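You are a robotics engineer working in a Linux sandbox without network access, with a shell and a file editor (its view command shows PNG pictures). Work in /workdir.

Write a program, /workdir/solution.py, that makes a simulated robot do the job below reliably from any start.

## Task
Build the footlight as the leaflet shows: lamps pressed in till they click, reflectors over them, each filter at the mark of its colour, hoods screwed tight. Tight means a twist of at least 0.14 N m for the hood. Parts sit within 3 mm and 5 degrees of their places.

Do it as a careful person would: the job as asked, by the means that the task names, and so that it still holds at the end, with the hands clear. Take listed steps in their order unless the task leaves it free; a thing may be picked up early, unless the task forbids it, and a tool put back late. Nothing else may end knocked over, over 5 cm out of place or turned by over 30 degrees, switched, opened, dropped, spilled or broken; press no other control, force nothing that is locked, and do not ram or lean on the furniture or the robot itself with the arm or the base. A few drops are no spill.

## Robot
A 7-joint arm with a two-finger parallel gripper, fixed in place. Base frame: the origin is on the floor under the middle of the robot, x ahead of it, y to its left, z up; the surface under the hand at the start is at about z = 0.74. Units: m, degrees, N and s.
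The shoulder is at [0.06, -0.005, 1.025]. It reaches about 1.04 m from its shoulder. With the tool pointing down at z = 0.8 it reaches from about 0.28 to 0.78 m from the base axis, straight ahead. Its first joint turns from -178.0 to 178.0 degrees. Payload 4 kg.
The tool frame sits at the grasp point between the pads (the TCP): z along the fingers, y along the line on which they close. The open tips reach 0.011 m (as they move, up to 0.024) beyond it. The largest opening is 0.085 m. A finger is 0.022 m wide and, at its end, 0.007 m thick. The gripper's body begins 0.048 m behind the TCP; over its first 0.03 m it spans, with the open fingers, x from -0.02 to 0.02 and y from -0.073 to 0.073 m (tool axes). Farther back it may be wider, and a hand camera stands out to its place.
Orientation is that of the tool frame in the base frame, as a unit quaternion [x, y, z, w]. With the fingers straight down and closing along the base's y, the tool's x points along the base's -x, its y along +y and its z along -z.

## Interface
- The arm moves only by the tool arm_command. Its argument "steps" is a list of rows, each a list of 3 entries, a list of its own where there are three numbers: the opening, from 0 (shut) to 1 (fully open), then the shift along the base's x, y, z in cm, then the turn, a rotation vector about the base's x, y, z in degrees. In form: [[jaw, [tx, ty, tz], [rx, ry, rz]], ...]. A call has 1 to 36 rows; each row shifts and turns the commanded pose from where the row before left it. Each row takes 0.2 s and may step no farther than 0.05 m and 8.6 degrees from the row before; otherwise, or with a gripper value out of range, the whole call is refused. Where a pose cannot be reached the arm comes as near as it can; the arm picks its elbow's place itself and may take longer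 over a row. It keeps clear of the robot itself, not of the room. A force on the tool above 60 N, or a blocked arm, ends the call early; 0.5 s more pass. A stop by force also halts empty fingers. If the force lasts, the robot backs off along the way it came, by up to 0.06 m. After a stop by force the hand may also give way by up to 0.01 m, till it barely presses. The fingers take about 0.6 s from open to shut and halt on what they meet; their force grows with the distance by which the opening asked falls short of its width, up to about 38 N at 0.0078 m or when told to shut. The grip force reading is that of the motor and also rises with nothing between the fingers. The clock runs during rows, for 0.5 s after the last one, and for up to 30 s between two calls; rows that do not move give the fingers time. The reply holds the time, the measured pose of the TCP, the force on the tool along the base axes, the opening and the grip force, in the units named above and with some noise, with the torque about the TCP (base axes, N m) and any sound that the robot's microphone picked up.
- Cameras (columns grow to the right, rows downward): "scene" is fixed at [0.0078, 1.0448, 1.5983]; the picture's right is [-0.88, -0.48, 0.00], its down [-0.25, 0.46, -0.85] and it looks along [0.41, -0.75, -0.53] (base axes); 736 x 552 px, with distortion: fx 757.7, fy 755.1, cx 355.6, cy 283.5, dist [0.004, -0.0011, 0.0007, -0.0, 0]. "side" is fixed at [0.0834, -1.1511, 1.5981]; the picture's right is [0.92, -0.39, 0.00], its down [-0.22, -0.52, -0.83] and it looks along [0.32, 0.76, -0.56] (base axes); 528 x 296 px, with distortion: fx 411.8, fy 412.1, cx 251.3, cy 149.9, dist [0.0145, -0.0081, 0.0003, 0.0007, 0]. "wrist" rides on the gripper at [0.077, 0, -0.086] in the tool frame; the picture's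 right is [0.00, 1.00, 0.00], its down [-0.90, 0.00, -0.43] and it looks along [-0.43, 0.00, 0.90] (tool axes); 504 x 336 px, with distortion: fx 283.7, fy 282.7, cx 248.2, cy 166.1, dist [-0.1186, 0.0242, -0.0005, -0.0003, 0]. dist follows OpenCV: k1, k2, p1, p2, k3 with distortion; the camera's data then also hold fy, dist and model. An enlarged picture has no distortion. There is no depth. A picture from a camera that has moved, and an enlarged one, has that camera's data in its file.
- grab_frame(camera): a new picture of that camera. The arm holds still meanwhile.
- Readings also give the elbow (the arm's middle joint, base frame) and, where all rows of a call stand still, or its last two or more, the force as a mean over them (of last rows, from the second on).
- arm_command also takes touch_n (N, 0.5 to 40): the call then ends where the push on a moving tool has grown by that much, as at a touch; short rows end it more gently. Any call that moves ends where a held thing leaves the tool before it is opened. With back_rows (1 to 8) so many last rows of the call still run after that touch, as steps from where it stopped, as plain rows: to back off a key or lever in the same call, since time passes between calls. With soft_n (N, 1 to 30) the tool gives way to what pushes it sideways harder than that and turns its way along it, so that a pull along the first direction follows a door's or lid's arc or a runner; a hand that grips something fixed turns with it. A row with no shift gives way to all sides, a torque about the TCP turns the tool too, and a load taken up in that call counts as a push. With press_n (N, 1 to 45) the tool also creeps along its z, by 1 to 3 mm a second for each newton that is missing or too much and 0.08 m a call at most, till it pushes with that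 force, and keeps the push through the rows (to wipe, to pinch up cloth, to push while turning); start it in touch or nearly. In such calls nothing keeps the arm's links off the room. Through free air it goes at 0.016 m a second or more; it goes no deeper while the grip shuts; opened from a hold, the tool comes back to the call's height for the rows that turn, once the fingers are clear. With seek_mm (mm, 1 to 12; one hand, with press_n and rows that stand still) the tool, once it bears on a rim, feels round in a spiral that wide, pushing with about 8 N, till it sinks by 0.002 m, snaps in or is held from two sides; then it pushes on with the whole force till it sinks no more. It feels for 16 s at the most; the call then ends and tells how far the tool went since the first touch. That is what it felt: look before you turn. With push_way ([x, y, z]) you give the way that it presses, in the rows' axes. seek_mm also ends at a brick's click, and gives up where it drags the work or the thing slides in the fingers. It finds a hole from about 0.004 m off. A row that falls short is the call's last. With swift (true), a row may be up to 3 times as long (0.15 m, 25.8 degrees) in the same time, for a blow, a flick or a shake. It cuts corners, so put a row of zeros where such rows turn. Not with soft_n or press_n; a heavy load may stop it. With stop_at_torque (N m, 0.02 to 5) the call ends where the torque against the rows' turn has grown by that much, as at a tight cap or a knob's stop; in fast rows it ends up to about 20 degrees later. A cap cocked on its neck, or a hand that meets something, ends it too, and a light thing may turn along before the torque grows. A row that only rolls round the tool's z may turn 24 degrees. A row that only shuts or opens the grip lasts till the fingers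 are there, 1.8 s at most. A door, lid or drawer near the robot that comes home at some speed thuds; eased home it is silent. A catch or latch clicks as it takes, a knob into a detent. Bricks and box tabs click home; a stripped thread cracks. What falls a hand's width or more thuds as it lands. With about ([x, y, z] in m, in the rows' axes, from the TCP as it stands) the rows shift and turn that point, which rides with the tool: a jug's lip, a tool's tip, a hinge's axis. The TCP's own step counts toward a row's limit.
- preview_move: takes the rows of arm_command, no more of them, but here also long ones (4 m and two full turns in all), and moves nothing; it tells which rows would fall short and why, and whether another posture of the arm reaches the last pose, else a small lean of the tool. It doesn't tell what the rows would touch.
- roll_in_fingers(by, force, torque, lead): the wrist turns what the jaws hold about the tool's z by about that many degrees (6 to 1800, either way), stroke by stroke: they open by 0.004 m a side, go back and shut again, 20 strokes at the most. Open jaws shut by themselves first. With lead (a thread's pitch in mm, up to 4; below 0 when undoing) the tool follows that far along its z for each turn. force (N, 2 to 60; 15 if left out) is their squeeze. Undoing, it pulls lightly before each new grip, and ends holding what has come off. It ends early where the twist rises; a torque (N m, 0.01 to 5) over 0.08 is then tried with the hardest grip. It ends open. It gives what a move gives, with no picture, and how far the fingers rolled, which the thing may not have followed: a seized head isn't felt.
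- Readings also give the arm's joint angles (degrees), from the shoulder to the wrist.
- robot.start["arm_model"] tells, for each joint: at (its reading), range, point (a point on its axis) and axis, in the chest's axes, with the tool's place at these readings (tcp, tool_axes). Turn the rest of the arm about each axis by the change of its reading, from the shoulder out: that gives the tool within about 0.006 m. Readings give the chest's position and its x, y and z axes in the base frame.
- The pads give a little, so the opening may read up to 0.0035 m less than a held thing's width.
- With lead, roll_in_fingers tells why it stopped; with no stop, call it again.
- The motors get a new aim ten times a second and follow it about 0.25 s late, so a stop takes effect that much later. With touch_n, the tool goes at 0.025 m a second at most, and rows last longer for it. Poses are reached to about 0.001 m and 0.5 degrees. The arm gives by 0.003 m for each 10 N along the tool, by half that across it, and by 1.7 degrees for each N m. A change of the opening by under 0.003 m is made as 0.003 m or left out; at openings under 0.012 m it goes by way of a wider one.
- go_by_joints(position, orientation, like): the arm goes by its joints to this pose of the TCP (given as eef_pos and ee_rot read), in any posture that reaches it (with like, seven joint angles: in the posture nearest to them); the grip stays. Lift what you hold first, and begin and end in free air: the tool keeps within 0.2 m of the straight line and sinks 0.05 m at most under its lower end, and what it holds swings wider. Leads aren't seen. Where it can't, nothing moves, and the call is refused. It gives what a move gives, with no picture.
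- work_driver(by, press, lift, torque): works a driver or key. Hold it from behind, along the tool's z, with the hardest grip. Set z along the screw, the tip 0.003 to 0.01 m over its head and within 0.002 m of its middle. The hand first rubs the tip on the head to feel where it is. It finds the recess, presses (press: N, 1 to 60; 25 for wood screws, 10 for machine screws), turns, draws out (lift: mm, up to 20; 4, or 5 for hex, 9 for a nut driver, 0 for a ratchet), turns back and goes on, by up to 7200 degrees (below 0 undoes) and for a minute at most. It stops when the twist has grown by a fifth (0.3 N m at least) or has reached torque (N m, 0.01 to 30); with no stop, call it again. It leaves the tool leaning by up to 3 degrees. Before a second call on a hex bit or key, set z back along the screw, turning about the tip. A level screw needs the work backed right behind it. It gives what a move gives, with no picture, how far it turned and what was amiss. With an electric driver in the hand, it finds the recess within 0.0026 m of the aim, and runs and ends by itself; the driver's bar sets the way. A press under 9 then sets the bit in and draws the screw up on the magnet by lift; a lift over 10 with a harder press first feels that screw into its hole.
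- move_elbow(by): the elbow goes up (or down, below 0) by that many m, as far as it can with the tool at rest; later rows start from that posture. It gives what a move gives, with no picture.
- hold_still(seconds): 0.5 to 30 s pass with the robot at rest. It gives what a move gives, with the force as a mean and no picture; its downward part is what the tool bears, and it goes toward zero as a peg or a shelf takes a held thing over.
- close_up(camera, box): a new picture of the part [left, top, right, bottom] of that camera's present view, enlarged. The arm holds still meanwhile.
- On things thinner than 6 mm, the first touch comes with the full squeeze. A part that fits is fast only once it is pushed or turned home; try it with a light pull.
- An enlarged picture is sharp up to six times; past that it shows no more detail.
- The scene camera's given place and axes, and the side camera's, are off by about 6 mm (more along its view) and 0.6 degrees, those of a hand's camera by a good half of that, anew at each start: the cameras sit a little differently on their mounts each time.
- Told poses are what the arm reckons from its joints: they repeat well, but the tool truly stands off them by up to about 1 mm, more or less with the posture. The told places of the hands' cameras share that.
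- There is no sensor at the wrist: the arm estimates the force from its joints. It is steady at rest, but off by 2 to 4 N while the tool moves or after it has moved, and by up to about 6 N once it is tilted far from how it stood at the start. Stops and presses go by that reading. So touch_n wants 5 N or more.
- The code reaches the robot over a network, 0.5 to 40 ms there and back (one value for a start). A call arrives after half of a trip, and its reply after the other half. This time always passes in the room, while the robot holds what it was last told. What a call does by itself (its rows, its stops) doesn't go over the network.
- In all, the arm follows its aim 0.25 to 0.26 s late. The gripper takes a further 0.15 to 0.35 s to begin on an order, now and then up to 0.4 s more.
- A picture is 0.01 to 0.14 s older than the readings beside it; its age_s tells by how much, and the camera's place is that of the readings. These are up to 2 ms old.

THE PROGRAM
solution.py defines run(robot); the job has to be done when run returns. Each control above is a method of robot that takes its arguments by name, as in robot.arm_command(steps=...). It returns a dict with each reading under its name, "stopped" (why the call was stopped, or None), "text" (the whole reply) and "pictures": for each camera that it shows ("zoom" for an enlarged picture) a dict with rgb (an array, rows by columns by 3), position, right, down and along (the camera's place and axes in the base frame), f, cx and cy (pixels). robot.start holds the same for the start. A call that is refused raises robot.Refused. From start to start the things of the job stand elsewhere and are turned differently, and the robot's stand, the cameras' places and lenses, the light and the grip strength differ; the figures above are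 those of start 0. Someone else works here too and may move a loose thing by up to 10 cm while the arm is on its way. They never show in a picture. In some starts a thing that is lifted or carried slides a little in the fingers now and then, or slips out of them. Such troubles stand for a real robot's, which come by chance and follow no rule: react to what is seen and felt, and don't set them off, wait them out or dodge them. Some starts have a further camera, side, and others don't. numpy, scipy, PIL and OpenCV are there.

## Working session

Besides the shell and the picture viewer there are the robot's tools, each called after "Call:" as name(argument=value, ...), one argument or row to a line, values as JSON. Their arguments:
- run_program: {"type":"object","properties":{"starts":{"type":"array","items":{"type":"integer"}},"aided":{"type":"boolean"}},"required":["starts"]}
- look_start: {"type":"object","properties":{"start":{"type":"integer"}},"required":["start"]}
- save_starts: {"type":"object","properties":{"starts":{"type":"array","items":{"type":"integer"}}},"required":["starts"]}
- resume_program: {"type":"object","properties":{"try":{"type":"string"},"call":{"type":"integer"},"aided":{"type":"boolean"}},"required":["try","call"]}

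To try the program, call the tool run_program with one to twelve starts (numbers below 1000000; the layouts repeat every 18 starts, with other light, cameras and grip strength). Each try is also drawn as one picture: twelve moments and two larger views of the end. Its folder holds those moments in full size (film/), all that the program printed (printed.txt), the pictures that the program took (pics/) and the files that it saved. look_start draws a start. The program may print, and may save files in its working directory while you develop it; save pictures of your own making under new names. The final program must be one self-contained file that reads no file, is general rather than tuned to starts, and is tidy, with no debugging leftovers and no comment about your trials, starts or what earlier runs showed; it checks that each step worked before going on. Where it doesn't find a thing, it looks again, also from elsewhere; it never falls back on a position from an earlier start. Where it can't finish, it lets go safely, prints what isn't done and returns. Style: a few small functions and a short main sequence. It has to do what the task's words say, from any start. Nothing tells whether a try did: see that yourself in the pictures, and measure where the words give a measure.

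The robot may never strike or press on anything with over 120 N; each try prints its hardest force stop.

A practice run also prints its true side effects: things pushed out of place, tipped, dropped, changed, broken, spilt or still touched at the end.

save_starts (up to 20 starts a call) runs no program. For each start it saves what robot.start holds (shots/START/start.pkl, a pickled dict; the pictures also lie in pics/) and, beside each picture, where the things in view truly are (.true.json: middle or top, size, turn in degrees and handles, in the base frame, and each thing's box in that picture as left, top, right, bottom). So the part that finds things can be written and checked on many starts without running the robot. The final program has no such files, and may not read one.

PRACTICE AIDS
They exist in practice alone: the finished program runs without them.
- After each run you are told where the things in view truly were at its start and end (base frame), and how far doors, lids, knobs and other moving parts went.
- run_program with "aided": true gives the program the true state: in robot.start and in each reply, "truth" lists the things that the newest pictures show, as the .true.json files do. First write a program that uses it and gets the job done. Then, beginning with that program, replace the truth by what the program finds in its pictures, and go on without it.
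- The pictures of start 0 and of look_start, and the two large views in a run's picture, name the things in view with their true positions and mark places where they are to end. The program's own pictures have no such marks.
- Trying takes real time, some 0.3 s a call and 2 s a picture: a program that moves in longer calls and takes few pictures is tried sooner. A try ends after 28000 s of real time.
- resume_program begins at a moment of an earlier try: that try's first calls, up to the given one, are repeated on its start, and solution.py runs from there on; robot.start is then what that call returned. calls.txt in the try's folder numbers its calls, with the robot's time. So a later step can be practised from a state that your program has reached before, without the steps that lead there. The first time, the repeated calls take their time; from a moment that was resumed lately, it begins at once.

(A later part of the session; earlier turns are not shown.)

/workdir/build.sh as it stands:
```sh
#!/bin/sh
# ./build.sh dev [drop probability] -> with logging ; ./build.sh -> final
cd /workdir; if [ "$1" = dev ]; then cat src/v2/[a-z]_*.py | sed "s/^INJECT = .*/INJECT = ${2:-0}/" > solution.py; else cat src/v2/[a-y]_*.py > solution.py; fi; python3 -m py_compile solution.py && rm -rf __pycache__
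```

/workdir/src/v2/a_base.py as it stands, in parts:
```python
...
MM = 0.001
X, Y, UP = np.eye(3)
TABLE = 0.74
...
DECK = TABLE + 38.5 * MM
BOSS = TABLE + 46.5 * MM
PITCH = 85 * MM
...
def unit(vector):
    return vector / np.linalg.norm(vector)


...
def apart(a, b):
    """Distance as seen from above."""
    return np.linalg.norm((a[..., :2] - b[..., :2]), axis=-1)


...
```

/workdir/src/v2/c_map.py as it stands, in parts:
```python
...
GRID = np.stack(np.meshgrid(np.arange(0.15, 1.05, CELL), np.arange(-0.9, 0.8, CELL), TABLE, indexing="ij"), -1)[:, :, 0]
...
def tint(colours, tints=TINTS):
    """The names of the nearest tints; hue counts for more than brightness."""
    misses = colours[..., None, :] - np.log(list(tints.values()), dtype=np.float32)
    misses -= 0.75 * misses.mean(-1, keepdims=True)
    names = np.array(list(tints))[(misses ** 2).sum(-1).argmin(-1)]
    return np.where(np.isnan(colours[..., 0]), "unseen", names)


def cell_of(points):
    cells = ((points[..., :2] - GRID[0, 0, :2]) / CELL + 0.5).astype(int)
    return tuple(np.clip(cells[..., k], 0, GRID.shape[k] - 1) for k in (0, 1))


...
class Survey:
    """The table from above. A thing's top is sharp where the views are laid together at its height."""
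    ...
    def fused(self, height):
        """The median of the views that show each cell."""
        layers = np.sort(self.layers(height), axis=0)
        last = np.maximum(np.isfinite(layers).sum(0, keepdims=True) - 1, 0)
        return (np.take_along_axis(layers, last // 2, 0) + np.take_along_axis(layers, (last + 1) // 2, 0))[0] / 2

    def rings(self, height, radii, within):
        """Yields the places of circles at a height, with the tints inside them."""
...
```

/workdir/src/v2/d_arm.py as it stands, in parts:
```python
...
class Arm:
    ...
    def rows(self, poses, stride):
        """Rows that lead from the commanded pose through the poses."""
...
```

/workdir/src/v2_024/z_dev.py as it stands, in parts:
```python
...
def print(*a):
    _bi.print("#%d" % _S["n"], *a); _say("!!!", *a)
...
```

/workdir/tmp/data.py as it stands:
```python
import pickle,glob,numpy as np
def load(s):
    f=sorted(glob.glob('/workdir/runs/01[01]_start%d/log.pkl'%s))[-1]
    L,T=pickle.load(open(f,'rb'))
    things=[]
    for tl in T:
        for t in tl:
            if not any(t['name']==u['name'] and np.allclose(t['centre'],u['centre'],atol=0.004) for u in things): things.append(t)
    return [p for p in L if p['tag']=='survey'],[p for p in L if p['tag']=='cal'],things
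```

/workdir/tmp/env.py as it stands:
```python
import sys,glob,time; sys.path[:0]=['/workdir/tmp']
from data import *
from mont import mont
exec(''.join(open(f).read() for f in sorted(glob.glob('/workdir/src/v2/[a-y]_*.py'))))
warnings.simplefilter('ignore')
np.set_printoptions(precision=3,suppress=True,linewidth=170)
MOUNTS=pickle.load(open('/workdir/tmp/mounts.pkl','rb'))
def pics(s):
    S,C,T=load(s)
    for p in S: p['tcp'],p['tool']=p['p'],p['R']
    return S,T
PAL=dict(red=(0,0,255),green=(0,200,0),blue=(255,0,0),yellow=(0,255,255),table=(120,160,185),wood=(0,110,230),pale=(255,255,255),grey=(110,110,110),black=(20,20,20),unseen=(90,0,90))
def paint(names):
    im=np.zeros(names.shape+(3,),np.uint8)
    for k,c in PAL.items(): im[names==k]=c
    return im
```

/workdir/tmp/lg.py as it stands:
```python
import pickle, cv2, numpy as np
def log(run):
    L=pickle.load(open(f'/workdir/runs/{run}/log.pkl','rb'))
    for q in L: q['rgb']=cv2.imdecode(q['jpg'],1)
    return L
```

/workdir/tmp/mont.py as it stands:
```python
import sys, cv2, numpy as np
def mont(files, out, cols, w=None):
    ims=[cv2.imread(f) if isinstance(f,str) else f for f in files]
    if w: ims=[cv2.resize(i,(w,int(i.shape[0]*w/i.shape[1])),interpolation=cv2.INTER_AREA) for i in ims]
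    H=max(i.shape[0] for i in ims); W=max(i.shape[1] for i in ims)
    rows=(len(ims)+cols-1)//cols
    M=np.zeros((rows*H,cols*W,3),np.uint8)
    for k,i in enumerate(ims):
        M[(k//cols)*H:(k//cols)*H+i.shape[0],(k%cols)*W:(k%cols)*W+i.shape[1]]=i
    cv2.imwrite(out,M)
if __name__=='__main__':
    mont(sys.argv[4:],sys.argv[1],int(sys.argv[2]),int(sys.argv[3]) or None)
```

```bash
cd /workdir && cat src/v2/d_arm.py src/v2/z_dev.py; cat tmp/smoke.py
```

```text
# ---------------------------------------------------------------- the arm

CAMERA = np.array([0.077, 0, -0.086])
CRUISE = TABLE + 0.18
WIDEST = 0.085
STILL = [[0, 0, 0], [0, 0, 0]]


def tip_reach(gap):
    """How far the finger tips stand out beyond the TCP."""
    return np.interp(gap / MM, [16, 44, 56, 70, 85], [24, 21.5, 19, 15.7, 11]) * MM


@functools.cache
def hand_points(gap):
    """Points on the fingers, the gripper and the camera, in the tool frame."""
    pad, tip = gap / 2 / MM, tip_reach(gap) / MM
    boxes = [((-11, 11), (pad, pad + 8), (tip - 18, tip)), ((-11, 11), (pad, pad + 18), (tip - 37, tip - 20)),
             ((-15, 15), (pad, pad + 31), (tip - 62, tip - 44)), ((-20, 20), (0, 73), (-78, -48)),
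             ((-58, 38), (0, 38), (-120, -70)), ((64, 90), (0, 15), (-111, -85)), ((-45, 72), (0, 46), (-200, -125))]
    points = np.array([point for box in boxes for point in
                       itertools.product(*(np.linspace(low, high, int((high - low) / 14) + 2) for low, high in box))])
    return np.vstack([points, points * [1, -1, 1]]) * MM


def placed(points, poses):
    """Points of the tool frame in the base frame, for one pose or several."""
    return poses[..., None, :3] + points @ attitude(poses[..., 3], poses[..., 4]).swapaxes(-1, -2)


def raised(pose, by):
    return pose + [0, 0, by, 0, 0]


def polar(pose):
    """A pose as radius, azimuth, height, yaw from the radius, and tilt."""
    return np.array([np.hypot(*pose[:2]), bearing(pose), pose[2], wrapped(pose[3] - bearing(pose)), pose[4]])


def route(start, goal):
    """Poses from over the start to over the goal, round the base and inside the leaflet's distance."""
    ends = np.maximum([polar(start), polar(goal)], [0, -360, CRUISE, -360, -30])
    near = np.minimum(ends, [0.66, 360, 2, 360, 360])
    middle = near.mean(0) * [1, 1, 1, 1, max(0, 1 - abs(near[1, 3] - near[0, 3]) / 90)]
    corners = [ends[0], *np.linspace(near[0], middle, 3), *np.linspace(middle, near[1], 3)[1:], ends[1]]
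    return [np.array([*heading(azimuth)[:2] * r, z, azimuth + yaw, tilt]) for r, azimuth, z, yaw, tilt in corners]


def track(start, via, goal, straighten):
    """Poses a row apart, by way of a place; the hand may straighten meanwhile."""
    corners = np.array([start[:2], via[:2], goal[:2]])
    gone = np.cumsum([0, *apart(corners[1:], corners[:-1]) + 1e-6])
    first, last = polar(start), polar(goal)
    share = np.linspace(0, 1, int(max(gone[-1] / 0.024, *abs(last - first)[3:] / 7)) + 2)
    places = np.column_stack([np.interp(share * gone[-1], gone, column) for column in corners.T])
    height, yaw, tilt = (first[2:] + np.outer(share, last[2:] - first[2:])).T
    return np.column_stack([places, height, bearing(places) + yaw, tilt * (1 - straighten * np.sin(np.pi * share))])


def viewing(point, yaw, tilt, distance):
    """The pose from which the camera sees the point just past the finger tips."""
    return np.array([*point - attitude(yaw, tilt) @ (CAMERA + distance * np.array([-0.28, 0, 0.96])), yaw, tilt])


class Arm:
    """Moves the robot by absolute poses, and keeps its last reading."""

    def __init__(self, robot):
        self.robot, self.reading = robot, robot.start
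        self.camera = robot.start["pictures"]["wrist"]
        self.shoulder = np.add(robot.start["chest position"], robot.start["arm_model"]["point"][1])
        self.mount = np.zeros(6)
        self.opening = robot.start["finger_gap"]
        self.aim, self.aim_turn = self.tcp, Rotation.from_matrix(self.tool)
        self.sounds = ""

    @property
    def tcp(self):
        return np.array(self.reading["eef_pos"], float)

    @property
    def tool(self):
        return Rotation.from_quat(self.reading["ee_rot"]).as_matrix()

    @property
    def pose(self):
        yaw = bearing(self.tool[:, 1]) + 90
        return np.array([*self.tcp, yaw, np.degrees(np.arcsin(self.tool[2, 0]))])

    @property
    def gap(self):
        return self.reading["finger_gap"]

    @property
    def gripping(self):
        """Whether something keeps the shut fingers apart."""
        return self.gap > 8 * MM

    @property
    def wound(self):
        """Whether the elbow has swung far round or the wrist has flipped over."""
        joints = self.reading["joint angles"]
        return abs(joints[2]) > 80 or abs(joints[4]) > 100 or joints[5] < 0

    def stretch(self, poses):
        """How far the wrist is from the shoulder."""
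        return np.linalg.norm(placed(-0.31 * UP[None], poses)[..., 0, :] - self.shoulder, axis=-1)

    def note(self, reading):
        """Keep a reply. Rows count from the commanded pose, so that is reckoned along and checked here."""
        self.reading = reading
        self.sounds += str(reading.get("heard", ""))
        miss, twist = self.tcp - self.aim, (Rotation.from_matrix(self.tool) * self.aim_turn.inv()).as_rotvec()
        share = 1 if np.linalg.norm(miss) > 1.5 * MM or np.linalg.norm(twist) > 0.02 else 0.3
        self.aim, self.aim_turn = self.aim + share * miss, Rotation.from_rotvec(share * twist) * self.aim_turn
        return reading

    def rows(self, poses, stride):
        """Rows that lead from the commanded pose through the poses."""
        rows, at, tool = [], self.aim, self.aim_turn.as_matrix()
        for pose in poses:
            turn = Rotation.from_matrix(attitude(*pose[3:]) @ tool.T).as_rotvec(degrees=True)
            count = int(max(np.linalg.norm(pose[:3] - at), np.linalg.norm(turn) / 200) / stride) + 1
            rows += [[((pose[:3] - at) * 100 / count).tolist(), (turn / count).tolist()]] * count
            at, tool = pose[:3], attitude(*pose[3:])
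        return rows

    def command(self, rows, **options):
        for shift, turn in rows:
            self.aim = self.aim + np.array(shift) / 100
            self.aim_turn = Rotation.from_rotvec(turn, degrees=True) * self.aim_turn
        steps = [[min(self.opening / WIDEST, 1), *row] for row in rows]
        return self.note(self.robot.arm_command(steps=steps, **options))

    def can_follow(self, poses):
        rows = self.rows([*poses[:-1][::len(poses) // 24 + 1], poses[-1]], stride=0.5)
        return "would fall short" not in self.robot.preview_move(steps=[[1, *row] for row in rows])

    def sweep(self, poses):
        """Go through free air, as near to the poses as the arm can."""
        rows = self.rows(poses, stride=0.04)
        for first in range(0, len(rows), 36):
            if self.command(rows[first:first + 36])["stopped"]:
                raise Mishap(self.reading["stopped"])

    def move(self, *poses):
        """As sweep, but the last pose has to be reached."""
        for legs in (poses, poses[-1:], poses[-1:]):
            self.sweep(legs)
            if np.linalg.norm(self.tcp - poses[-1][:3]) < 1.5 * MM:
                return
        if np.linalg.norm(self.tcp - poses[-1][:3]) > 5 * MM:
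            raise Mishap("the arm fell short")

    def rise(self):
        if self.tcp[2] < CRUISE - 0.01:
            self.sweep(route(self.pose, self.pose)[:1])

    def travel(self, pose):
        """Go up, across, and down to the pose."""
        if apart(pose, self.tcp) < 0.01 and max(abs(polar(pose) - polar(self.pose))[3:]) < 10:
            return self.move(pose)
        self.rise()
        self.sweep(route(self.pose, pose))
        if apart(pose, self.tcp) > 0.01:
            raise Mishap("the arm fell short")
        self.move(pose)

    def lower(self, pose):
        """Go gently till the pose or a touch; returns the height that is left."""
        self.command(self.rows([pose], stride=5 * MM), touch_n=6)
        return self.tcp[2] - pose[2]

    def press(self, force, shifts, **options):
        """Push down, a little towards the base since the loaded arm gives outwards."""
        way = unit(-UP - 0.15 * heading(bearing(self.tcp)))
        rows = [[(100 * shift).tolist(), [0, 0, 0]] for shift in shifts]
        return self.command(rows, press_n=force, push_way=way.tolist(), **options)

    def roll(self, degrees):
        return self.note(self.robot.roll_in_fingers(by=degrees, force=15, torque=0.3, lead=2.5))

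    def grip(self, opening):
        self.opening = opening
        self.command([STILL])

    def unwind(self):
        """Take up a plain posture over the table, with the camera facing outwards."""
        self.rise()
        azimuth = bearing(self.tcp)
        for radius, yaw, tilt in [(0.42, self.pose[3], 0), (0.55, azimuth, 60), (0.45, azimuth, 30)]:
            place = heading(azimuth) * radius + (TABLE + 0.36) * UP
            self.sweep([np.array([*place, yaw, tilt])])
            turn = Rotation.from_matrix(attitude(azimuth, tilt)).as_quat()
            with contextlib.suppress(self.robot.Refused):
                return self.note(self.robot.go_by_joints(position=place.tolist(), orientation=turn.tolist(),
                                                         like=[azimuth, 10, 0, 95, 0, 75 - tilt, 0]))

    def picture(self, box):
        picture = self.robot.close_up(camera="wrist", box=[int(edge) for edge in box])["pictures"]["zoom"]
        return {**picture, "tcp": self.tcp, "tool": self.tool}

    def overview(self):
        return self.picture([0, 0, *self.camera["rgb"].shape[1::-1]])

    def look(self, part, margin=12 * MM):
        """An enlarged view of the part."""
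        eye = self.tcp + self.tool @ CAMERA
        along = self.tool @ [-0.43, 0, 0.9]
        axes = np.column_stack([self.tool[:, 1], np.cross(along, self.tool[:, 1]), along])
        seen = (part.middle - eye) @ axes - self.mount[:3]
        centre = seen[:2] / seen[2] * self.camera["f"] + [self.camera["cx"], self.camera["cy"]]
        half = np.array([1.5, 1]) * (max(part.radius, part.length / 2) + margin) / seen[2] * self.camera["f"]
        size = self.camera["rgb"].shape[1::-1]
        return View(self.picture([*np.maximum(centre - half, 0), *np.minimum(centre + half, size)]), self.mount)




# ======== development logging only
import pickle as _pk, time as _tm, traceback as _tb, builtins as _bi
np.set_printoptions(precision=1, suppress=True, linewidth=200)
_T = open("trace.txt", "w"); _LOG = []; _S = {"n": 0, "depth": 0, "where": []}
def _say(*a): _bi.print(*a, file=_T, flush=True)
def print(*a):
    _bi.print("#%d" % _S["n"], *a); _say("!!!", *a)
_SKIP = ('t','eef_pos','ee_rot','force','moment','finger_gap','grasp_force','stopped','text','pictures','truth','joint angles','elbow','chest position','chest axes',"joints allow a turn about the tool's z of",'every row is in reach')
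class _Robot:
    def __init__(s, r): s._r = r; s.start = r.start; s.Refused = r.Refused
    def __getattr__(s, name):
        def call(**k):
            _S["n"] += 1
            l = getattr(s._r, name)(**k)
            if name == "close_up": return l
            opt = {a: b for a, b in k.items() if a not in ("steps", "position", "orientation", "like", "push_way")}
            rest = {a: b for a, b in l.items() if a not in _SKIP}
            if name == "preview_move":
                if rest: _say("  #%d preview" % _S["n"], rest)
            else:
                _say("  #%d" % _S["n"], name[:4], len(k.get("steps", [])), opt or "", "t%.0f" % l["t"], np.array(l["eef_pos"]) * 1000, "F", np.array(l.get("force", 0)), "gap %.1f" % (l["finger_gap"] * 1000), "q", [int(j) for j in l["joint angles"]], l["stopped"] or "", rest or "")
            return l
        return call
def _keep(pic):
    if "id" not in pic:
        pic["id"] = len(_LOG); q = dict(pic); q["jpg"] = cv2.imencode(".jpg", q.pop("rgb"), [1, 96, cv2.IMWRITE_JPEG_SAMPLING_FACTOR, cv2.IMWRITE_JPEG_SAMPLING_FACTOR_444])[1]
        q["fits"] = []; q["where"] = "/".join(_S["where"]); q["n"] = _S["n"]; _LOG.append(q)
    return _LOG[pic["id"]]
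_fit = fit
def _logfit(views, g, r, t, reach=None):
    for view in views:
        q = _keep(view.picture); q["mount"] = _S["job"].arm.mount; q["fits"].append((r.kind, r.foot, r.axis, r.score)); q["guess"] = (g.kind, g.foot, g.axis); q["nviews"] = len(views); q["reach"] = reach
    _say("    fit[%d]" % q["id"], q["where"].split("/")[-1], r.kind, "%.2f" % r.score, r.middle * 1000, "d", (r.middle - g.middle) * 1000, "ax", (r.axis * 100).astype(int), "%.0fs" % (_tm.process_time() - t))
    return q
def fit(views, guesses, *a, **k):
    t = _tm.process_time(); r = _fit(views, guesses, *a, **k)
    if not _S.get("quiet"): _logfit(views, _S.get("nominal", guesses[0]), r, t)
    return r
_far = fit_at_rest
def fit_at_rest(views, part, levels, reach, *a):
    t = _tm.process_time(); _S["quiet"] = 1; r = _far(views, part, levels, reach, *a); _S["quiet"] = 0
    q = _logfit(views, part, r, t, reach); q["levels"] = levels; q["stacks"] = [(p.kind, p.foot) for p in _S["job"].stacks()]
    return r
_fl = fit_leaning
def fit_leaning(views, part, levels, reach, *a):
    t = _tm.process_time(); _S["quiet"] = 1; r = _fl(views, part, levels, reach, *a); _S["quiet"] = 0
    _logfit(views, part, r, t, reach)
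    return r
_fid = fit_in_depth
def fit_in_depth(view, part, *a, **k):
    _S["nominal"] = part; r = _fid(view, part, *a, **k); del _S["nominal"]; return r
def _wrap(cls, name):
    f = getattr(cls, name)
    def g(s, *a, **k):
        _S["where"].append(name); t = _tm.process_time()
        if name not in ("confirm", "check_held", "choose", "misfit", "ways"): _say("==", name, *[x if isinstance(x, str) else "%s %s %s" % (x.kind, x.colour, x.middle * 1000) for x in a if isinstance(x, (str, Part))])
        if name == "carry": _S["drop"] = _RNG.random() < INJECT * (0.3 if "recover" in _S["where"] or _S.get("last") else 1); _S["last"] = _S["drop"]
        try:
            r = f(s, *a, **k)
            if name == "look_round":
                for p in r: _keep(p)["mount"] = s.arm.mount
            if name == "choose": _say("    chose psi %.0f tilt %.0f stretch %.2f %.0fs" % (*polar(r)[3:], s.arm.stretch(r), _tm.process_time() - t))
            if name == "ways": _say("    ways", len(r), "%.0fs" % (_tm.process_time() - t), *([(placed(s.held.points(10), r[0])[..., 2].min(1) * 100 - 74).round().astype(int)] if r else []))
            if name in ("find_housing", "map_again") and s.bench:
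                if name == "find_housing": _say("    mount", s.arm.mount * [1e3, 1e3, 1e3, 573, 573, 573], [(p.colour, p.foot * 1000) for p in s.done])
                _say("    parts", *["%s%s%s%s" % (p.colour[:1], p.kind[0], "?" * int(not p.score), (p.middle * 1000).astype(int)[:2]) for p in s.bench.parts], "blots", *[(b * 1000).astype(int)[:2] for b in s.bench.blots])
            return r
        finally:
            _S["where"].pop()
            if name == "carry": _S["drop"] = False
    setattr(cls, name, g)
for _n in "look_round find_housing map_again confirm inspect check_held choose pick put_aside fetch put_on press_home screw recover misfit straighten carry ways search review retrieve".split():
    if hasattr(Job, _n): _wrap(Job, _n)
INJECT = 0.0
_RNG = np.random.default_rng(_tm.time_ns() % 2 ** 32)
_cmd = Arm.command
def _command(s, rows, **k):
    if _S.get("drop") and len(rows) > 2:
        _S["drop"] = False; n = int(_RNG.integers(1 if _RNG.random() < 0.6 else max(1, len(rows) - 5), len(rows))); j = min((s.gap + 0.012) / 0.085, 1)
        s.note(s.robot.arm_command(steps=[[0, *r] for r in rows[:max(n - 2, 0)]] + [[j, *r] for r in rows[max(n - 2, 0):n + 1]]))
        s.aim, s.aim_turn = s.tcp, Rotation.from_matrix(s.tool)
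        s.reading["stopped"] = "INJECTED drop of %s in row %d/%d at %s" % (_S["job"].held.kind, n, len(rows), (s.tcp * 1000).astype(int)); return s.reading
    return _cmd(s, rows, **k)
Arm.command = _command
_init = Job.__init__
def _i(s, r): _init(s, r); _S["job"] = s
Job.__init__ = _i
_run = run
def run(robot):
    t = _tm.time()
    try: _run(_Robot(robot))
    except Exception:
        _say(_tb.format_exc()); _bi.print(_tb.format_exc()[-600:])
    _pk.dump(_LOG, open("log.pkl", "wb")); _bi.print("real %.0f s, cpu %.0f s" % (_tm.time() - t, _tm.process_time()))
"""Runs the final build against an ideal fake robot with stubbed fits and random faults; reports lines never reached."""
import sys,glob,pickle,warnings,numpy as np,cv2
sys.path[:0]=['/workdir/tmp']
from lg import log
src=''.join(open(f).read() for f in sorted(glob.glob('/workdir/src/v2/[a-y]_*.py')))
G={}; exec(compile(src,'sol','exec'),G); globals().update({k:v for k,v in G.items() if not k.startswith('__')})
L=log('024_start71'); SUR=L[:12]; rng=np.random.default_rng(int(sys.argv[1])); P=float(sys.argv[2]); hit=set()
def tr(f,e,a):
    if f.f_code.co_filename!='sol': return
    hit.add(f.f_lineno); return tr
class Robot:
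    class Refused(Exception): pass
    def __init__(s):
        s.p=np.array([.45,-.18,1.06]); s.R=Rotation.from_matrix(attitude(0,0)); s.gap=.085; s.n=0
        s.start={**s.read(),'pictures':{'wrist':dict(rgb=np.zeros((336,504,3)),f=283,cx=248,cy=166)},'chest position':[0,0,1.025],'arm_model':{'point':[0,[.06,0,0]]}}
    def read(s,**k): return dict(eef_pos=s.p,ee_rot=s.R.as_quat(),finger_gap=s.gap,force=[0,0,0],**{'joint angles':[0,0,0,0,0,60,0],'stopped':None,**k})
    def arm_command(s,steps,**k):
        assert 1<=len(steps)<=36,len(steps)
        caller=[f for f in iter_frames()]; job=J[0]
        for j,t,r in steps:
            assert 0<=j<=1 and np.linalg.norm(t)<=5 and np.linalg.norm(r)<=8.6,(j,t,r)
            s.p=s.p+np.array(t)/100; s.R=Rotation.from_rotvec(r,degrees=True)*s.R
        names=[f.f_code.co_name for f in caller]
        if j>0: s.gap=j*.085
        elif 'pick' in names and 'grip' in names: s.gap=caller[names.index('pick')].f_locals['gap']
        elif not job.held: s.gap=0
        if 'carry' in names and rng.random()<P: s.gap=0.0 if rng.random()<.7 else s.gap; return s.read(stopped='lost')
        if 'touch_n' in k and 'press_home' in names and rng.random()>P: s.p=s.p+.005*UP
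        if 'touch_n' in k and 'insert' in names: s.p=s.p+(.003 if rng.random()>P else .012)*UP
        return s.read(heard='snap' if 'press_n' in k and rng.random()<.5 else '')
    def preview_move(s,steps): assert len(steps)<=36; return {} if rng.random()>P else {'would fall short':1}
    def go_by_joints(s,position,orientation,like): s.p=np.array(position); s.R=Rotation.from_quat(orientation); return s.read()
    def roll_in_fingers(s,**k): return s.read(stopped='torque')
    def close_up(s,camera,box): assert box[2]>box[0] and box[3]>box[1],box; return {'pictures':{'zoom':L[30]}}
def iter_frames():
    f=sys._getframe()
    while f: yield f; f=f.f_back
def stub(views,guesses,*a,**k):
    names=[f.f_code.co_name for f in iter_frames()]; g=guesses[len(guesses)//2] if 'fit_in_depth' in names else guesses[min(2,len(guesses)-1)] if 'inspect' in names and len(guesses)>2 and guesses[0].kind=='lamp' else guesses[0]
    if 'misfit' in names and rng.random()<P: g=g.moved(.003*X)
    return replace(g,score=.9 if rng.random()>P/3 or 'find_housing' in names else .1)
G['fit']=stub; J=[]; init=Job.__init__
Job.__init__=lambda s,r:(J.append(s),init(s,r))[1]
Job.look_round=(lambda f:lambda s:(f(s),SUR)[1])(Job.look_round)
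Arm.picture=(lambda f:lambda s,b:(f(s,b),L[30])[1])(Arm.picture)
G['calibrate']=lambda S,n:(L[30]['mount'],[at_height([f for k,v,f in S if k==i][0],BOSS) for i in range(n)])
cache={}; Sv=G['Survey']
class Bn(G['Bench']):
    def __init__(s,survey,sockets,stacks):
        if 'b' not in cache: super().__init__(survey,sockets,stacks); cache['b']=dict(s.__dict__); cache['p']=[replace(p) for p in s.parts]
        s.__dict__.update(cache['b']); s.parts=[replace(p) for p in cache['p'] if len(J[0].done) and (not J[0].bench or rng.random()>P)]; s.blots=list(s.blots)
G['Survey']=lambda p,m:cache.get('s') or cache.setdefault('s',Sv(p,m)); G['Bench']=Bn
sys.settrace(tr); G['run'](Robot()); sys.settrace(None)
print('left',len(J[0].left()),'mishaps',J[0].mishaps); pickle.dump((src,hit),open(f'/workdir/tmp/hit{sys.argv[1]}.pkl','wb'))
```

```bash
cd /workdir && ./build.sh dev 0 && grep -n "^INJECT" solution.py && python3 -m pyflakes solution.py 2>/dev/null | head
```

```text
1317:INJECT = 0
```

Call:
run_program(
  starts=[65,66],
)

```text
start 65: the program ran to its end; ended at 1043 s after 567 calls; force stops 0; side effects: none; picture: runs/026_start65/film.png
truly, at the start (base frame, m): footlight housing middle [0.531, -0.29, 0.768], turned -90.0 degrees; reflector middle [0.63, 0.174, 0.76], turned 138.0 degrees; red filter middle [0.637, -0.231, 0.75], turned -85.0 degrees; reflector middle [0.611, -0.017, 0.76], turned -130.0 degrees; green filter middle [0.712, -0.456, 0.75], turned -34.0 degrees; reflector middle [0.76, 0.035, 0.76], turned 62.0 degrees; blue filter middle [0.645, -0.122, 0.75], turned -69.0 degrees; reflector middle [0.73, -0.079, 0.76], turned 99.0 degrees; yellow filter middle [0.67, -0.362, 0.75], turned -28.0 degrees; lamp middle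 [0.6, 0.096, 0.748], turned 167.0 degrees; hood middle [0.461, -0.539, 0.77], turned 7.0 degrees; lamp middle [0.37, -0.043, 0.748], turned -86.0 degrees; hood middle [0.402, -0.649, 0.77], turned 98.0 degrees; lamp middle [0.584, -0.075, 0.748], turned 59.0 degrees; hood middle [0.577, -0.562, 0.77], turned 170.0 degrees; lamp middle [0.37, -0.186, 0.748], turned 163.0 degrees
truly, at the end (base frame, m): footlight housing middle [0.53, -0.29, 0.768], turned -90.0 degrees; reflector middle [0.53, -0.333, 0.807], turned 91.0 degrees; red filter middle [0.528, -0.16, 0.831], turned -97.0 degrees; reflector middle [0.531, -0.419, 0.807], turned -167.0 degrees; green filter middle [0.529, -0.247, 0.831], turned -25.0 degrees; reflector middle [0.528, -0.161, 0.807], turned 43.0 degrees; blue filter middle [0.53, -0.333, 0.831], turned -93.0 degrees; reflector middle [0.529, -0.246, 0.807], turned 80.0 degrees; yellow filter middle [0.531, -0.419, 0.831], turned -38.0 degrees; hood middle [0.531, -0.419, 0.81], turned 21.0 degrees; hood middle [0.53, -0.333, 0.81], turned 128.0 degrees; hood middle [0.53, -0.247, 0.81], turned 160.0 degrees; hood middle [0.529, -0.161, 0.81], turned 156.0 degrees; lamp rack middle [0.523, 0.027, 0.748], turned -90.0 degrees; footlight leaflet middle [0.871, -0.318, 0.873], turned -91.0 degrees
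#29 Mishap: the housing is not to be seen
#123 Mishap: the lamp is not where it was
real 1100 s, cpu 63 s

start 66: the program ran to its end; ended at 929 s after 470 calls; force stops 0; side effects: none; picture: runs/026_start66/film.png
truly, at the start (base frame, m): footlight housing middle [0.496, -0.223, 0.768], turned 150.0 degrees; reflector middle [0.782, 0.046, 0.76], turned -71.0 degrees; red filter middle [0.718, -0.14, 0.75], turned -85.0 degrees; reflector middle [0.62, -0.044, 0.76], turned -170.0 degrees; green filter middle [0.749, -0.298, 0.75], turned -74.0 degrees; reflector middle [0.827, 0.222, 0.76], turned -57.0 degrees; blue filter middle [0.701, 0.015, 0.75], turned -118.0 degrees; reflector middle [0.687, 0.092, 0.76], turned 58.0 degrees; yellow filter middle [0.738, -0.222, 0.75], turned 118.0 degrees; lamp middle [0.499, 0.265, 0.748], turned 122.0 degrees; hood middle [0.589, -0.487, 0.77], turned 24.0 degrees; lamp middle [0.63, 0.187, 0.748], turned -117.0 degrees; hood middle [0.448, -0.583, 0.77], turned 139.0 degrees; lamp middle [0.426, 0.1, 0.748], turned -82.0 degrees; hood middle [0.762, -0.407, 0.77], turned -116.0 degrees; lamp middle [0.436, 0.019, 0.748], turned 60.0 degrees
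truly, at the end (base frame, m): footlight housing middle [0.495, -0.223, 0.768], turned 150.0 degrees; reflector middle [0.533, -0.244, 0.807], turned -100.0 degrees; red filter middle [0.607, -0.289, 0.831], turned -99.0 degrees; reflector middle [0.384, -0.158, 0.807], turned 171.0 degrees; green filter middle [0.533, -0.244, 0.831], turned -76.0 degrees; reflector middle [0.607, -0.289, 0.807], turned -98.0 degrees; blue filter middle [0.459, -0.202, 0.831], turned -143.0 degrees; reflector middle [0.458, -0.202, 0.807], turned 24.0 degrees; yellow filter middle [0.385, -0.158, 0.831], turned 22.0 degrees; lamp middle [0.533, -0.244, 0.804], turned -100.0 degrees; hood middle [0.458, -0.201, 0.81], turned 40.0 degrees; lamp middle [0.607, -0.288, 0.804], turned 73.0 degrees; hood middle [0.384, -0.158, 0.81], turned 80.0 degrees; lamp middle [0.384, -0.158, 0.804], turned -24.0 degrees; hood middle [0.533, -0.244, 0.81], turned -111.0 degrees; lamp middle [0.458, -0.201, 0.804], turned -54.0 degrees
real 999 s, cpu 47 s
```

```bash
cd /workdir && grep -v "^  #" runs/026_start65/trace.txt | cut -c1-230 | head -70; grep -c snap runs/026_start65/trace.txt; cat tmp/ov.py | head -30
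```

```text
== find_housing
== look_round
!!! Mishap: the housing is not to be seen
== recover
== find_housing
== look_round
    fit[24] find_housing socket 0.89 [ 525.6 -335.5  789.2] d [ 0.2 -2.2 -2.3] ax [  0   0 100] 1s
    fit[25] find_housing socket 0.91 [ 527.9 -413.1  787.8] d [ 1.9  4.9 -3.7] ax [  0   0 100] 1s
    fit[26] find_housing socket 0.92 [ 526.9 -327.6  787.5] d [ 1.5  5.7 -4. ] ax [  0   0 100] 1s
    fit[27] find_housing socket 0.92 [ 525.6 -241.4  788.4] d [ 1.   7.2 -3.1] ax [  0   0 100] 1s
    fit[28] find_housing socket 0.90 [ 524.1 -156.9  788.6] d [ 0.1  7.1 -2.9] ax [  0   0 100] 1s
    fit[29] find_housing socket 0.89 [ 531.7 -165.6  788.2] d [ 7.7 -1.6 -3.3] ax [  0   0 100] 1s
    fit[30] find_housing socket 0.88 [ 531.4 -252.   787.8] d [ 6.8 -3.4 -3.7] ax [  0   0 100] 1s
    fit[31] find_housing socket 0.87 [ 531.2 -338.7  787.2] d [ 5.9 -5.3 -4.3] ax [  0   0 100] 1s
    fit[32] find_housing socket 0.89 [ 532.2 -424.9  787.9] d [ 6.2 -6.9 -3.6] ax [  0   0 100] 1s
    mount [-5.2 -1.2 -4.8 -0.8  0.4  0.2] [('yellow', array([ 531.1, -418.7,  786.5])), ('blue', array([ 530.2, -332.7,  786.5])), ('green', array([ 529.4, -246.2,  786.5])), ('red', array([ 528.7, -160.6,  786.5]))]
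    parts h[ 686 -655] h[ 400 -647] h[ 460 -537] h[ 576 -561] bf[ 642 -119] gf[ 710 -455] yf[ 666 -361] rf[ 634 -229] r[610 -17] r[628 174] r[758  36] r[728 -77] l?[584 -71] l?[598  94] l?[368 -47] l?[ 368 -187] blots [ 894 -107] 
== fetch lamp  [ 531.1 -418.7  805.2]
== inspect lamp  [368. -48. 748.]
    chose psi 0 tilt 0 stretch 0.37 0s
    fit[33] inspect lamp 0.52 [369.1 -42.9 748. ] d [1.1 5.1 0. ] ax [  7 -99   0] 2s
== pick lamp  [369.1 -42.9 748. ]
    chose psi 103 tilt 45 stretch 0.43 0s
    fit[34] confirm lamp 0.57 [369.6 -42.  748. ] d [0.5 0.9 0. ] ax [  6 -99   0] 0s
    fit[35] confirm lamp 0.48 [369.2 -41.5 748. ] d [-0.4  0.5  0. ] ax [  6 -99   0] 0s
== put_on lamp  [ 531.1 -418.7  805.2] socket yellow [ 531.1 -418.7  791.5]
    chose psi 88 tilt -45 stretch 0.66 0s
== carry
    ways 156 0s [2 2 2 2 3 3 3 3 2 2 2 2 2 3 3 6 6 8 8 8]
    fit[36] check_held lamp 0.62 [ 531.2 -417.2  834. ] d [-0.5  0.4  0.7] ax [ 0  0 99] 0s
    fit[37] misfit lamp 0.52 [ 531.5 -417.4  805.5] d [0.5 1.2 0.3] ax [ 0  0 99] 0s
== press_home socket yellow [ 531.1 -418.7  791.5] click
    chose psi 0 tilt 0 stretch 0.64 0s
== fetch lamp  [ 530.2 -332.7  805.2]
== inspect lamp  [ 368. -188.  748.]
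    chose psi 0 tilt 0 stretch 0.41 0s
    fit[38] inspect lamp 0.59 [ 369.4 -186.1  748. ] d [1.4 1.9 0. ] ax [-95  30   0] 2s
== pick lamp  [ 369.4 -186.1  748. ]
    chose psi 9 tilt 0 stretch 0.36 0s
    fit[39] confirm lamp 0.07 [ 374.4 -185.3  748. ] d [4.9 0.8 0. ] ax [-95  29   0] 0s
!!! Mishap: the lamp is not where it was
== recover
== map_again
== look_round
== inspect lamp  [598.  96. 748.]
    chose psi 0 tilt 0 stretch 0.58 0s
    fit[52] inspect lamp 0.61 [599.7  95.8 748. ] d [ 1.7 -0.2  0. ] ax [-97  22   0] 2s
== inspect lamp  [584. -74. 748.]
    chose psi 0 tilt 0 stretch 0.56 0s
    fit[53] inspect lamp 0.55 [582.9 -75.  748. ] d [-1.1 -1.   0. ] ax [50 86  0] 2s
== inspect lamp  [ 414. -136.  748.]
    chose psi 0 tilt 0 stretch 0.43 0s
    fit[54] inspect lamp 0.59 [ 417.1 -137.4  748. ] d [ 3.1 -1.4  0. ] ax [-99  10   0] 2s
    parts h[ 400 -647] h[ 576 -561] h[ 460 -537] h[ 686 -655] bf[ 642 -119] rf[ 634 -229] yf[ 666 -361] gf[ 710 -455] r[628 174] r[610 -17] r[728 -77] r[758  36] l[599  95] l[582 -75] l[ 417 -137] blots [ 848 -105]
== review
== fetch lamp  [ 530.2 -332.7  805.2]
== pick lamp  [ 417.1 -137.4  748. ]
    chose psi 13 tilt 0 stretch 0.38 0s
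    fit[55] confirm lamp 0.72 [ 418.3 -137.4  748. ] d [1.1 0.1 0. ] ax [-99  10   0] 0s
    fit[56] confirm lamp 0.75 [ 418.3 -137.3  748. ] d [0.1 0.1 0. ] ax [-99   9   0] 0s
== put_aside
    chose psi 75 tilt 0 stretch 0.41 0s
== carry
    ways 54 0s [2 2 2 2 2 2 2 2 2 2]
== inspect lamp  [ 410.  -200.1  747.8]
    chose psi 0 tilt 0 stretch 0.45 0s
    fit[57] inspect lamp 0.61 [ 411.4 -202.4  748. ] d [ 1.4 -2.4  0. ] ax [-65 -75   0] 2s
== pick lamp  [ 411.4 -202.4  748. ]
    chose psi 77 tilt 45 stretch 0.43 0s
    fit[58] confirm lamp 0.56 [ 412.2 -201.6  748. ] d [0.7 0.8 0. ] ax [-66 -75   0] 0s
4
from env import *
from lg import log
def draw(q,parts=None,dots=True):
    v=View(q,q.get('mount',np.zeros(6))); im=np.ascontiguousarray(q['rgb'][...,::-1]).copy()
    if parts is None: parts=[Part(*q['guess'])]+[Part(*f[:3]) for f in q['fits'][-1:]] if 'guess' in q else []
    for p,c in zip(parts,[(255,0,255),(0,255,0),(0,0,255)]):
        for x,y in v.project(outline(p,v.eye,1.5)[0]): cv2.circle(im,(int(x),int(y)),1,c,-1)
    return im
if __name__=='__main__':
    ims=[]
    for a in sys.argv[3:]:
        r,ids=a.split(':'); L=log(r if '_' in r else glob.glob(f'/workdir/runs/*_start{r}')[0].split('/')[-1])
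        for i in ids.split(','):
            if i[0].isdigit(): ims.append(draw(L[int(i)]))
            else: ims+=[draw(q) for q in L if q['where'].endswith(i.split('=')[0]) and q['fits'] and q['fits'][0][0]==i.split('=')[1]]
    mont(ims,'/workdir/tmp/o.png',int(sys.argv[1]),int(sys.argv[2]))
```

View /workdir/runs/026_start65/film.png

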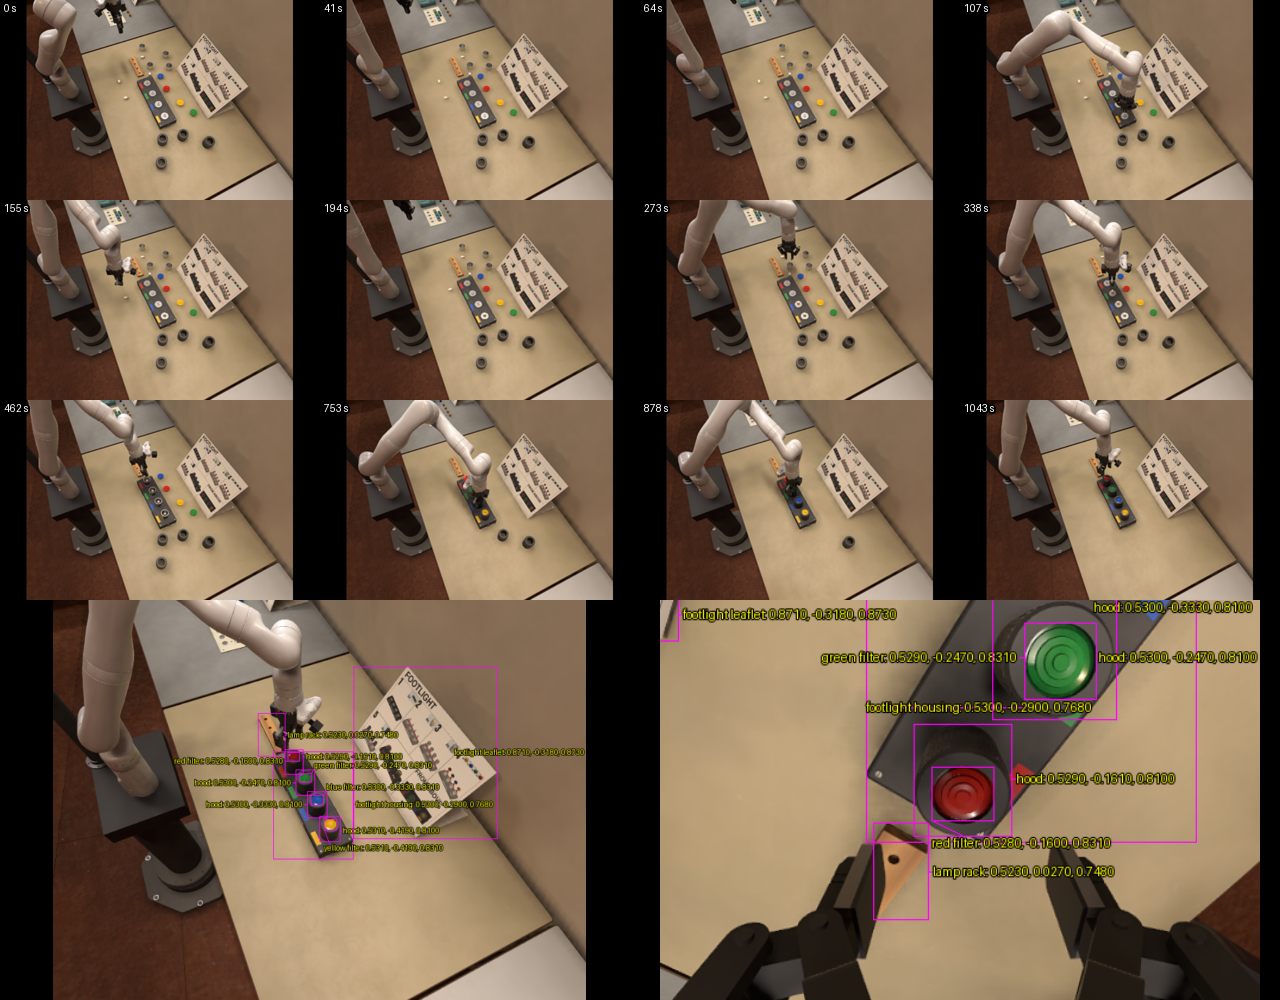

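```bash
cd /workdir/tmp && cat env.py lg.py | head -40; cat > s30.py <<'E'
from env import *
from lg import log
import sys
L=log(sys.argv[1])
for k in map(int,sys.argv[2:]):
    s=Survey(L[k:k+12],np.zeros(6))
    found=[at for at,_ in s.rings(BOSS-TABLE,[22],s.table)]
    print([ (at[:2]*1000).astype(int).tolist() for at in found])
    F=s.fused(DECK-TABLE); marks=tint(F)
    for first,last in itertools.permutations(found,2):
        row=np.linspace(first,last,4)
        if abs(apart(first,last)-3*PITCH)<15*MM and cdist(row,found).min(1).max()<8*MM:
            cs=[cell_of(at+42*MM*unit(np.cross(UP,last-first))) for at in row]
            print(first,last,[str(marks[c]) for c in cs],[np.exp(F[c]).round(2).tolist() for c in cs])
    im=np.clip(np.nan_to_num(np.exp(F))*170,0,255).astype(np.uint8)[...,::-1]
    cv2.imwrite(f'/workdir/tmp/f{k}.png',cv2.resize(im[120:260,180:460],None,fx=3,fy=3,interpolation=0))
ims=[cv2.imread(f'/workdir/tmp/f{k}.png') for k in sys.argv[2:]]
cv2.imwrite('/workdir/tmp/o.png',np.vstack(ims))
E
python3 s30.py 026_start65 0 12
```

```text
import sys,glob,time; sys.path[:0]=['/workdir/tmp']
from data import *
from mont import mont
exec(''.join(open(f).read() for f in sorted(glob.glob('/workdir/src/v2/[a-y]_*.py'))))
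warnings.simplefilter('ignore')
np.set_printoptions(precision=3,suppress=True,linewidth=170)
MOUNTS=pickle.load(open('/workdir/tmp/mounts.pkl','rb'))
def pics(s):
    S,C,T=load(s)
    for p in S: p['tcp'],p['tool']=p['p'],p['R']
    return S,T
PAL=dict(red=(0,0,255),green=(0,200,0),blue=(255,0,0),yellow=(0,255,255),table=(120,160,185),wood=(0,110,230),pale=(255,255,255),grey=(110,110,110),black=(20,20,20),unseen=(90,0,90))
def paint(names):
    im=np.zeros(names.shape+(3,),np.uint8)
    for k,c in PAL.items(): im[names==k]=c
    return im
import pickle, cv2, numpy as np
def log(run):
    L=pickle.load(open(f'/workdir/runs/{run}/log.pkl','rb'))
    for q in L: q['rgb']=cv2.imdecode(q['jpg'],1)
    return L
[[526, -419], [398, -651], [688, -669], [572, -567], [456, -545], [524, -247], [526, -335], [522, -163], [608, -19]]
[ 0.526 -0.42   0.74 ] [ 0.522 -0.164  0.74 ] ['table', 'blue', 'green', 'red'] [[1.0800000429153442, 1.25, 0.6800000071525574], [0.5099999904632568, 0.75, 1.5], [0.49000000953674316, 1.0, 0.699999988079071], [1.0800000429153442, 0.5099999904632568, 0.5799999833106995]]
[ 0.522 -0.164  0.74 ] [ 0.526 -0.42   0.74 ] ['grey', 'grey', 'grey', 'grey'] [[0.49000000953674316, 0.5099999904632568, 0.6200000047683716], [0.49000000953674316, 0.5099999904632568, 0.6200000047683716], [0.5400000214576721, 0.5699999928474426, 0.699999988079071], [0.5400000214576721, 0.5799999833106995, 0.6899999976158142]]
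[[526, -333], [456, -539], [684, -661], [396, -661], [526, -247], [526, -417], [572, -571], [524, -163], [606, -19], [626, 168]]
[ 0.526 -0.418  0.74 ] [ 0.524 -0.164  0.74 ] ['yellow', 'blue', 'green', 'red'] [[1.090000033378601, 1.2699999809265137, 0.6600000262260437], [0.49000000953674316, 0.7400000095367432, 1.4900000095367432], [0.5, 1.0199999809265137, 0.75], [1.090000033378601, 0.5, 0.5699999928474426]]
[ 0.524 -0.164  0.74 ] [ 0.526 -0.418  0.74 ] ['grey', 'grey', 'grey', 'grey'] [[0.49000000953674316, 0.5199999809265137, 0.6299999952316284], [0.5199999809265137, 0.550000011920929, 0.6700000166893005], [0.5600000023841858, 0.5899999737739563, 0.7200000286102295], [0.5600000023841858, 0.6000000238418579, 0.7200000286102295]]
```

```bash
cd /workdir/tmp && ls ../runs | sed 's/_start/ /' | awk '{a[$1]=a[$1]" "$2} END{for(k in a) print k,a[k]}' | sort | tail -14; cat data.py | head -30; cat > s31.py <<'E'
from env import *
from lg import log
import os
out={}
for d in sorted(glob.glob('/workdir/runs/*/log.pkl'),reverse=True):
    r=d.split('/')[-2]; st=int(r.split('start')[1])
    if st in out or int(r[:3])<14: continue
    try:
        L=log(r); s=Survey(L[:12],np.zeros(6))
    except Exception as e: print(r,'x',repr(e)[:50]); continue
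    found=[at for at,_ in s.rings(BOSS-TABLE,[22],s.table)]
    F=s.fused(DECK-TABLE); rows=[]
    for first,last in itertools.permutations(found,2):
        row=np.linspace(first,last,4)
        if abs(apart(first,last)-3*PITCH)<15*MM and cdist(row,found).min(1).max()<8*MM:
            rows.append(np.array([F[cell_of(at+42*MM*unit(np.cross(UP,last-first)))] for at in row]))
    ins={}
    for kind,h,radii in [("hood",.06,[17.8,27]),("filter",.012,[21.7]),("reflector",.039,[19,22])]:
        C=s.fused(h); ins[kind]=[(at,np.nanmedian(C[apart(GRID,at)<15*MM],axis=0)) for at,_ in s.rings(h,radii,s.table)]
    out[st]=dict(run=r,white=s.white,rows=rows,ins=ins,found=found)
    print(r,np.exp(s.white)-20,len(rows),flush=True)
pickle.dump(out,open('/workdir/tmp/cols.pkl','wb'))
E
timeout 560 python3 s31.py
```

```text
013  36
014  36
015  36
016  36 37
017  38 39 40 41 42 43 44 45
018  46 47 48 49
019  38 39 40 42
020  38 44 45 46
021  38 44 46 47
022  38 44 45 46
023  50 51 52 53 54 55 56 57
024  58 59 60 61 62 63 64 71
025  38 44 45 47 50 53 58 62
026  65 66
import pickle,glob,numpy as np
def load(s):
    f=sorted(glob.glob('/workdir/runs/01[01]_start%d/log.pkl'%s))[-1]
    L,T=pickle.load(open(f,'rb'))
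    things=[]
    for tl in T:
        for t in tl:
            if not any(t['name']==u['name'] and np.allclose(t['centre'],u['centre'],atol=0.004) for u in things): things.append(t)
    return [p for p in L if p['tag']=='survey'],[p for p in L if p['tag']=='cal'],things
026_start66 [192.254 165.293 119.415] 2
026_start65 [233.129 199.437 150.979] 2
025_start62 [166.984 140.906 109.176] 2
025_start58 [191.522 159.67  119.051] 2
025_start53 [167.504 141.317 108.049] 2
025_start50 [188.603 164.434 122.875] 2
025_start47 [159.515 139.118 103.863] 2
025_start45 [167.766 144.503 108.952] 2
025_start44 [185.887 164.32  124.718] 2
025_start38 [165.35  140.172 106.061] 2
024_start71 [155.242 139.23  110.684] 2
024_start64 [176.544 152.049 117.424] 2
024_start63 [169.938 145.463 108.335] 2
024_start61 [174.766 146.725 110.261] 2
024_start60 [175.792 147.983 110.868] 2
024_start59 [169.934 149.545 115.942] 2
023_start57 [164.065 142.997 109.689] 2
023_start56 [177.718 155.213 118.168] 2
023_start55 [182.121 156.077 117.758] 2
023_start54 [171.334 146.123 111.326] 2
023_start52 [169.176 145.385 112.179] 2
023_start51 [182.879 159.357 127.211] 2
022_start46 [177.927 151.687 113.852] 2
019_start42 [167.905 143.869 106.842] 2
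019_start40 [196.694 169.005 128.747] 2
019_start39 [182.687 156.828 113.653] 2
018_start49 [159.226 135.55  103.22 ] 2
018_start48 [193.497 160.187 118.855] 2
017_start43 [163.526 144.62  112.548] 2
017_start41 [154.169 137.104 107.714] 2
016_start37 [170.051 149.512 117.894] 2
016_start36 [170.152 144.945 109.102] 2
```

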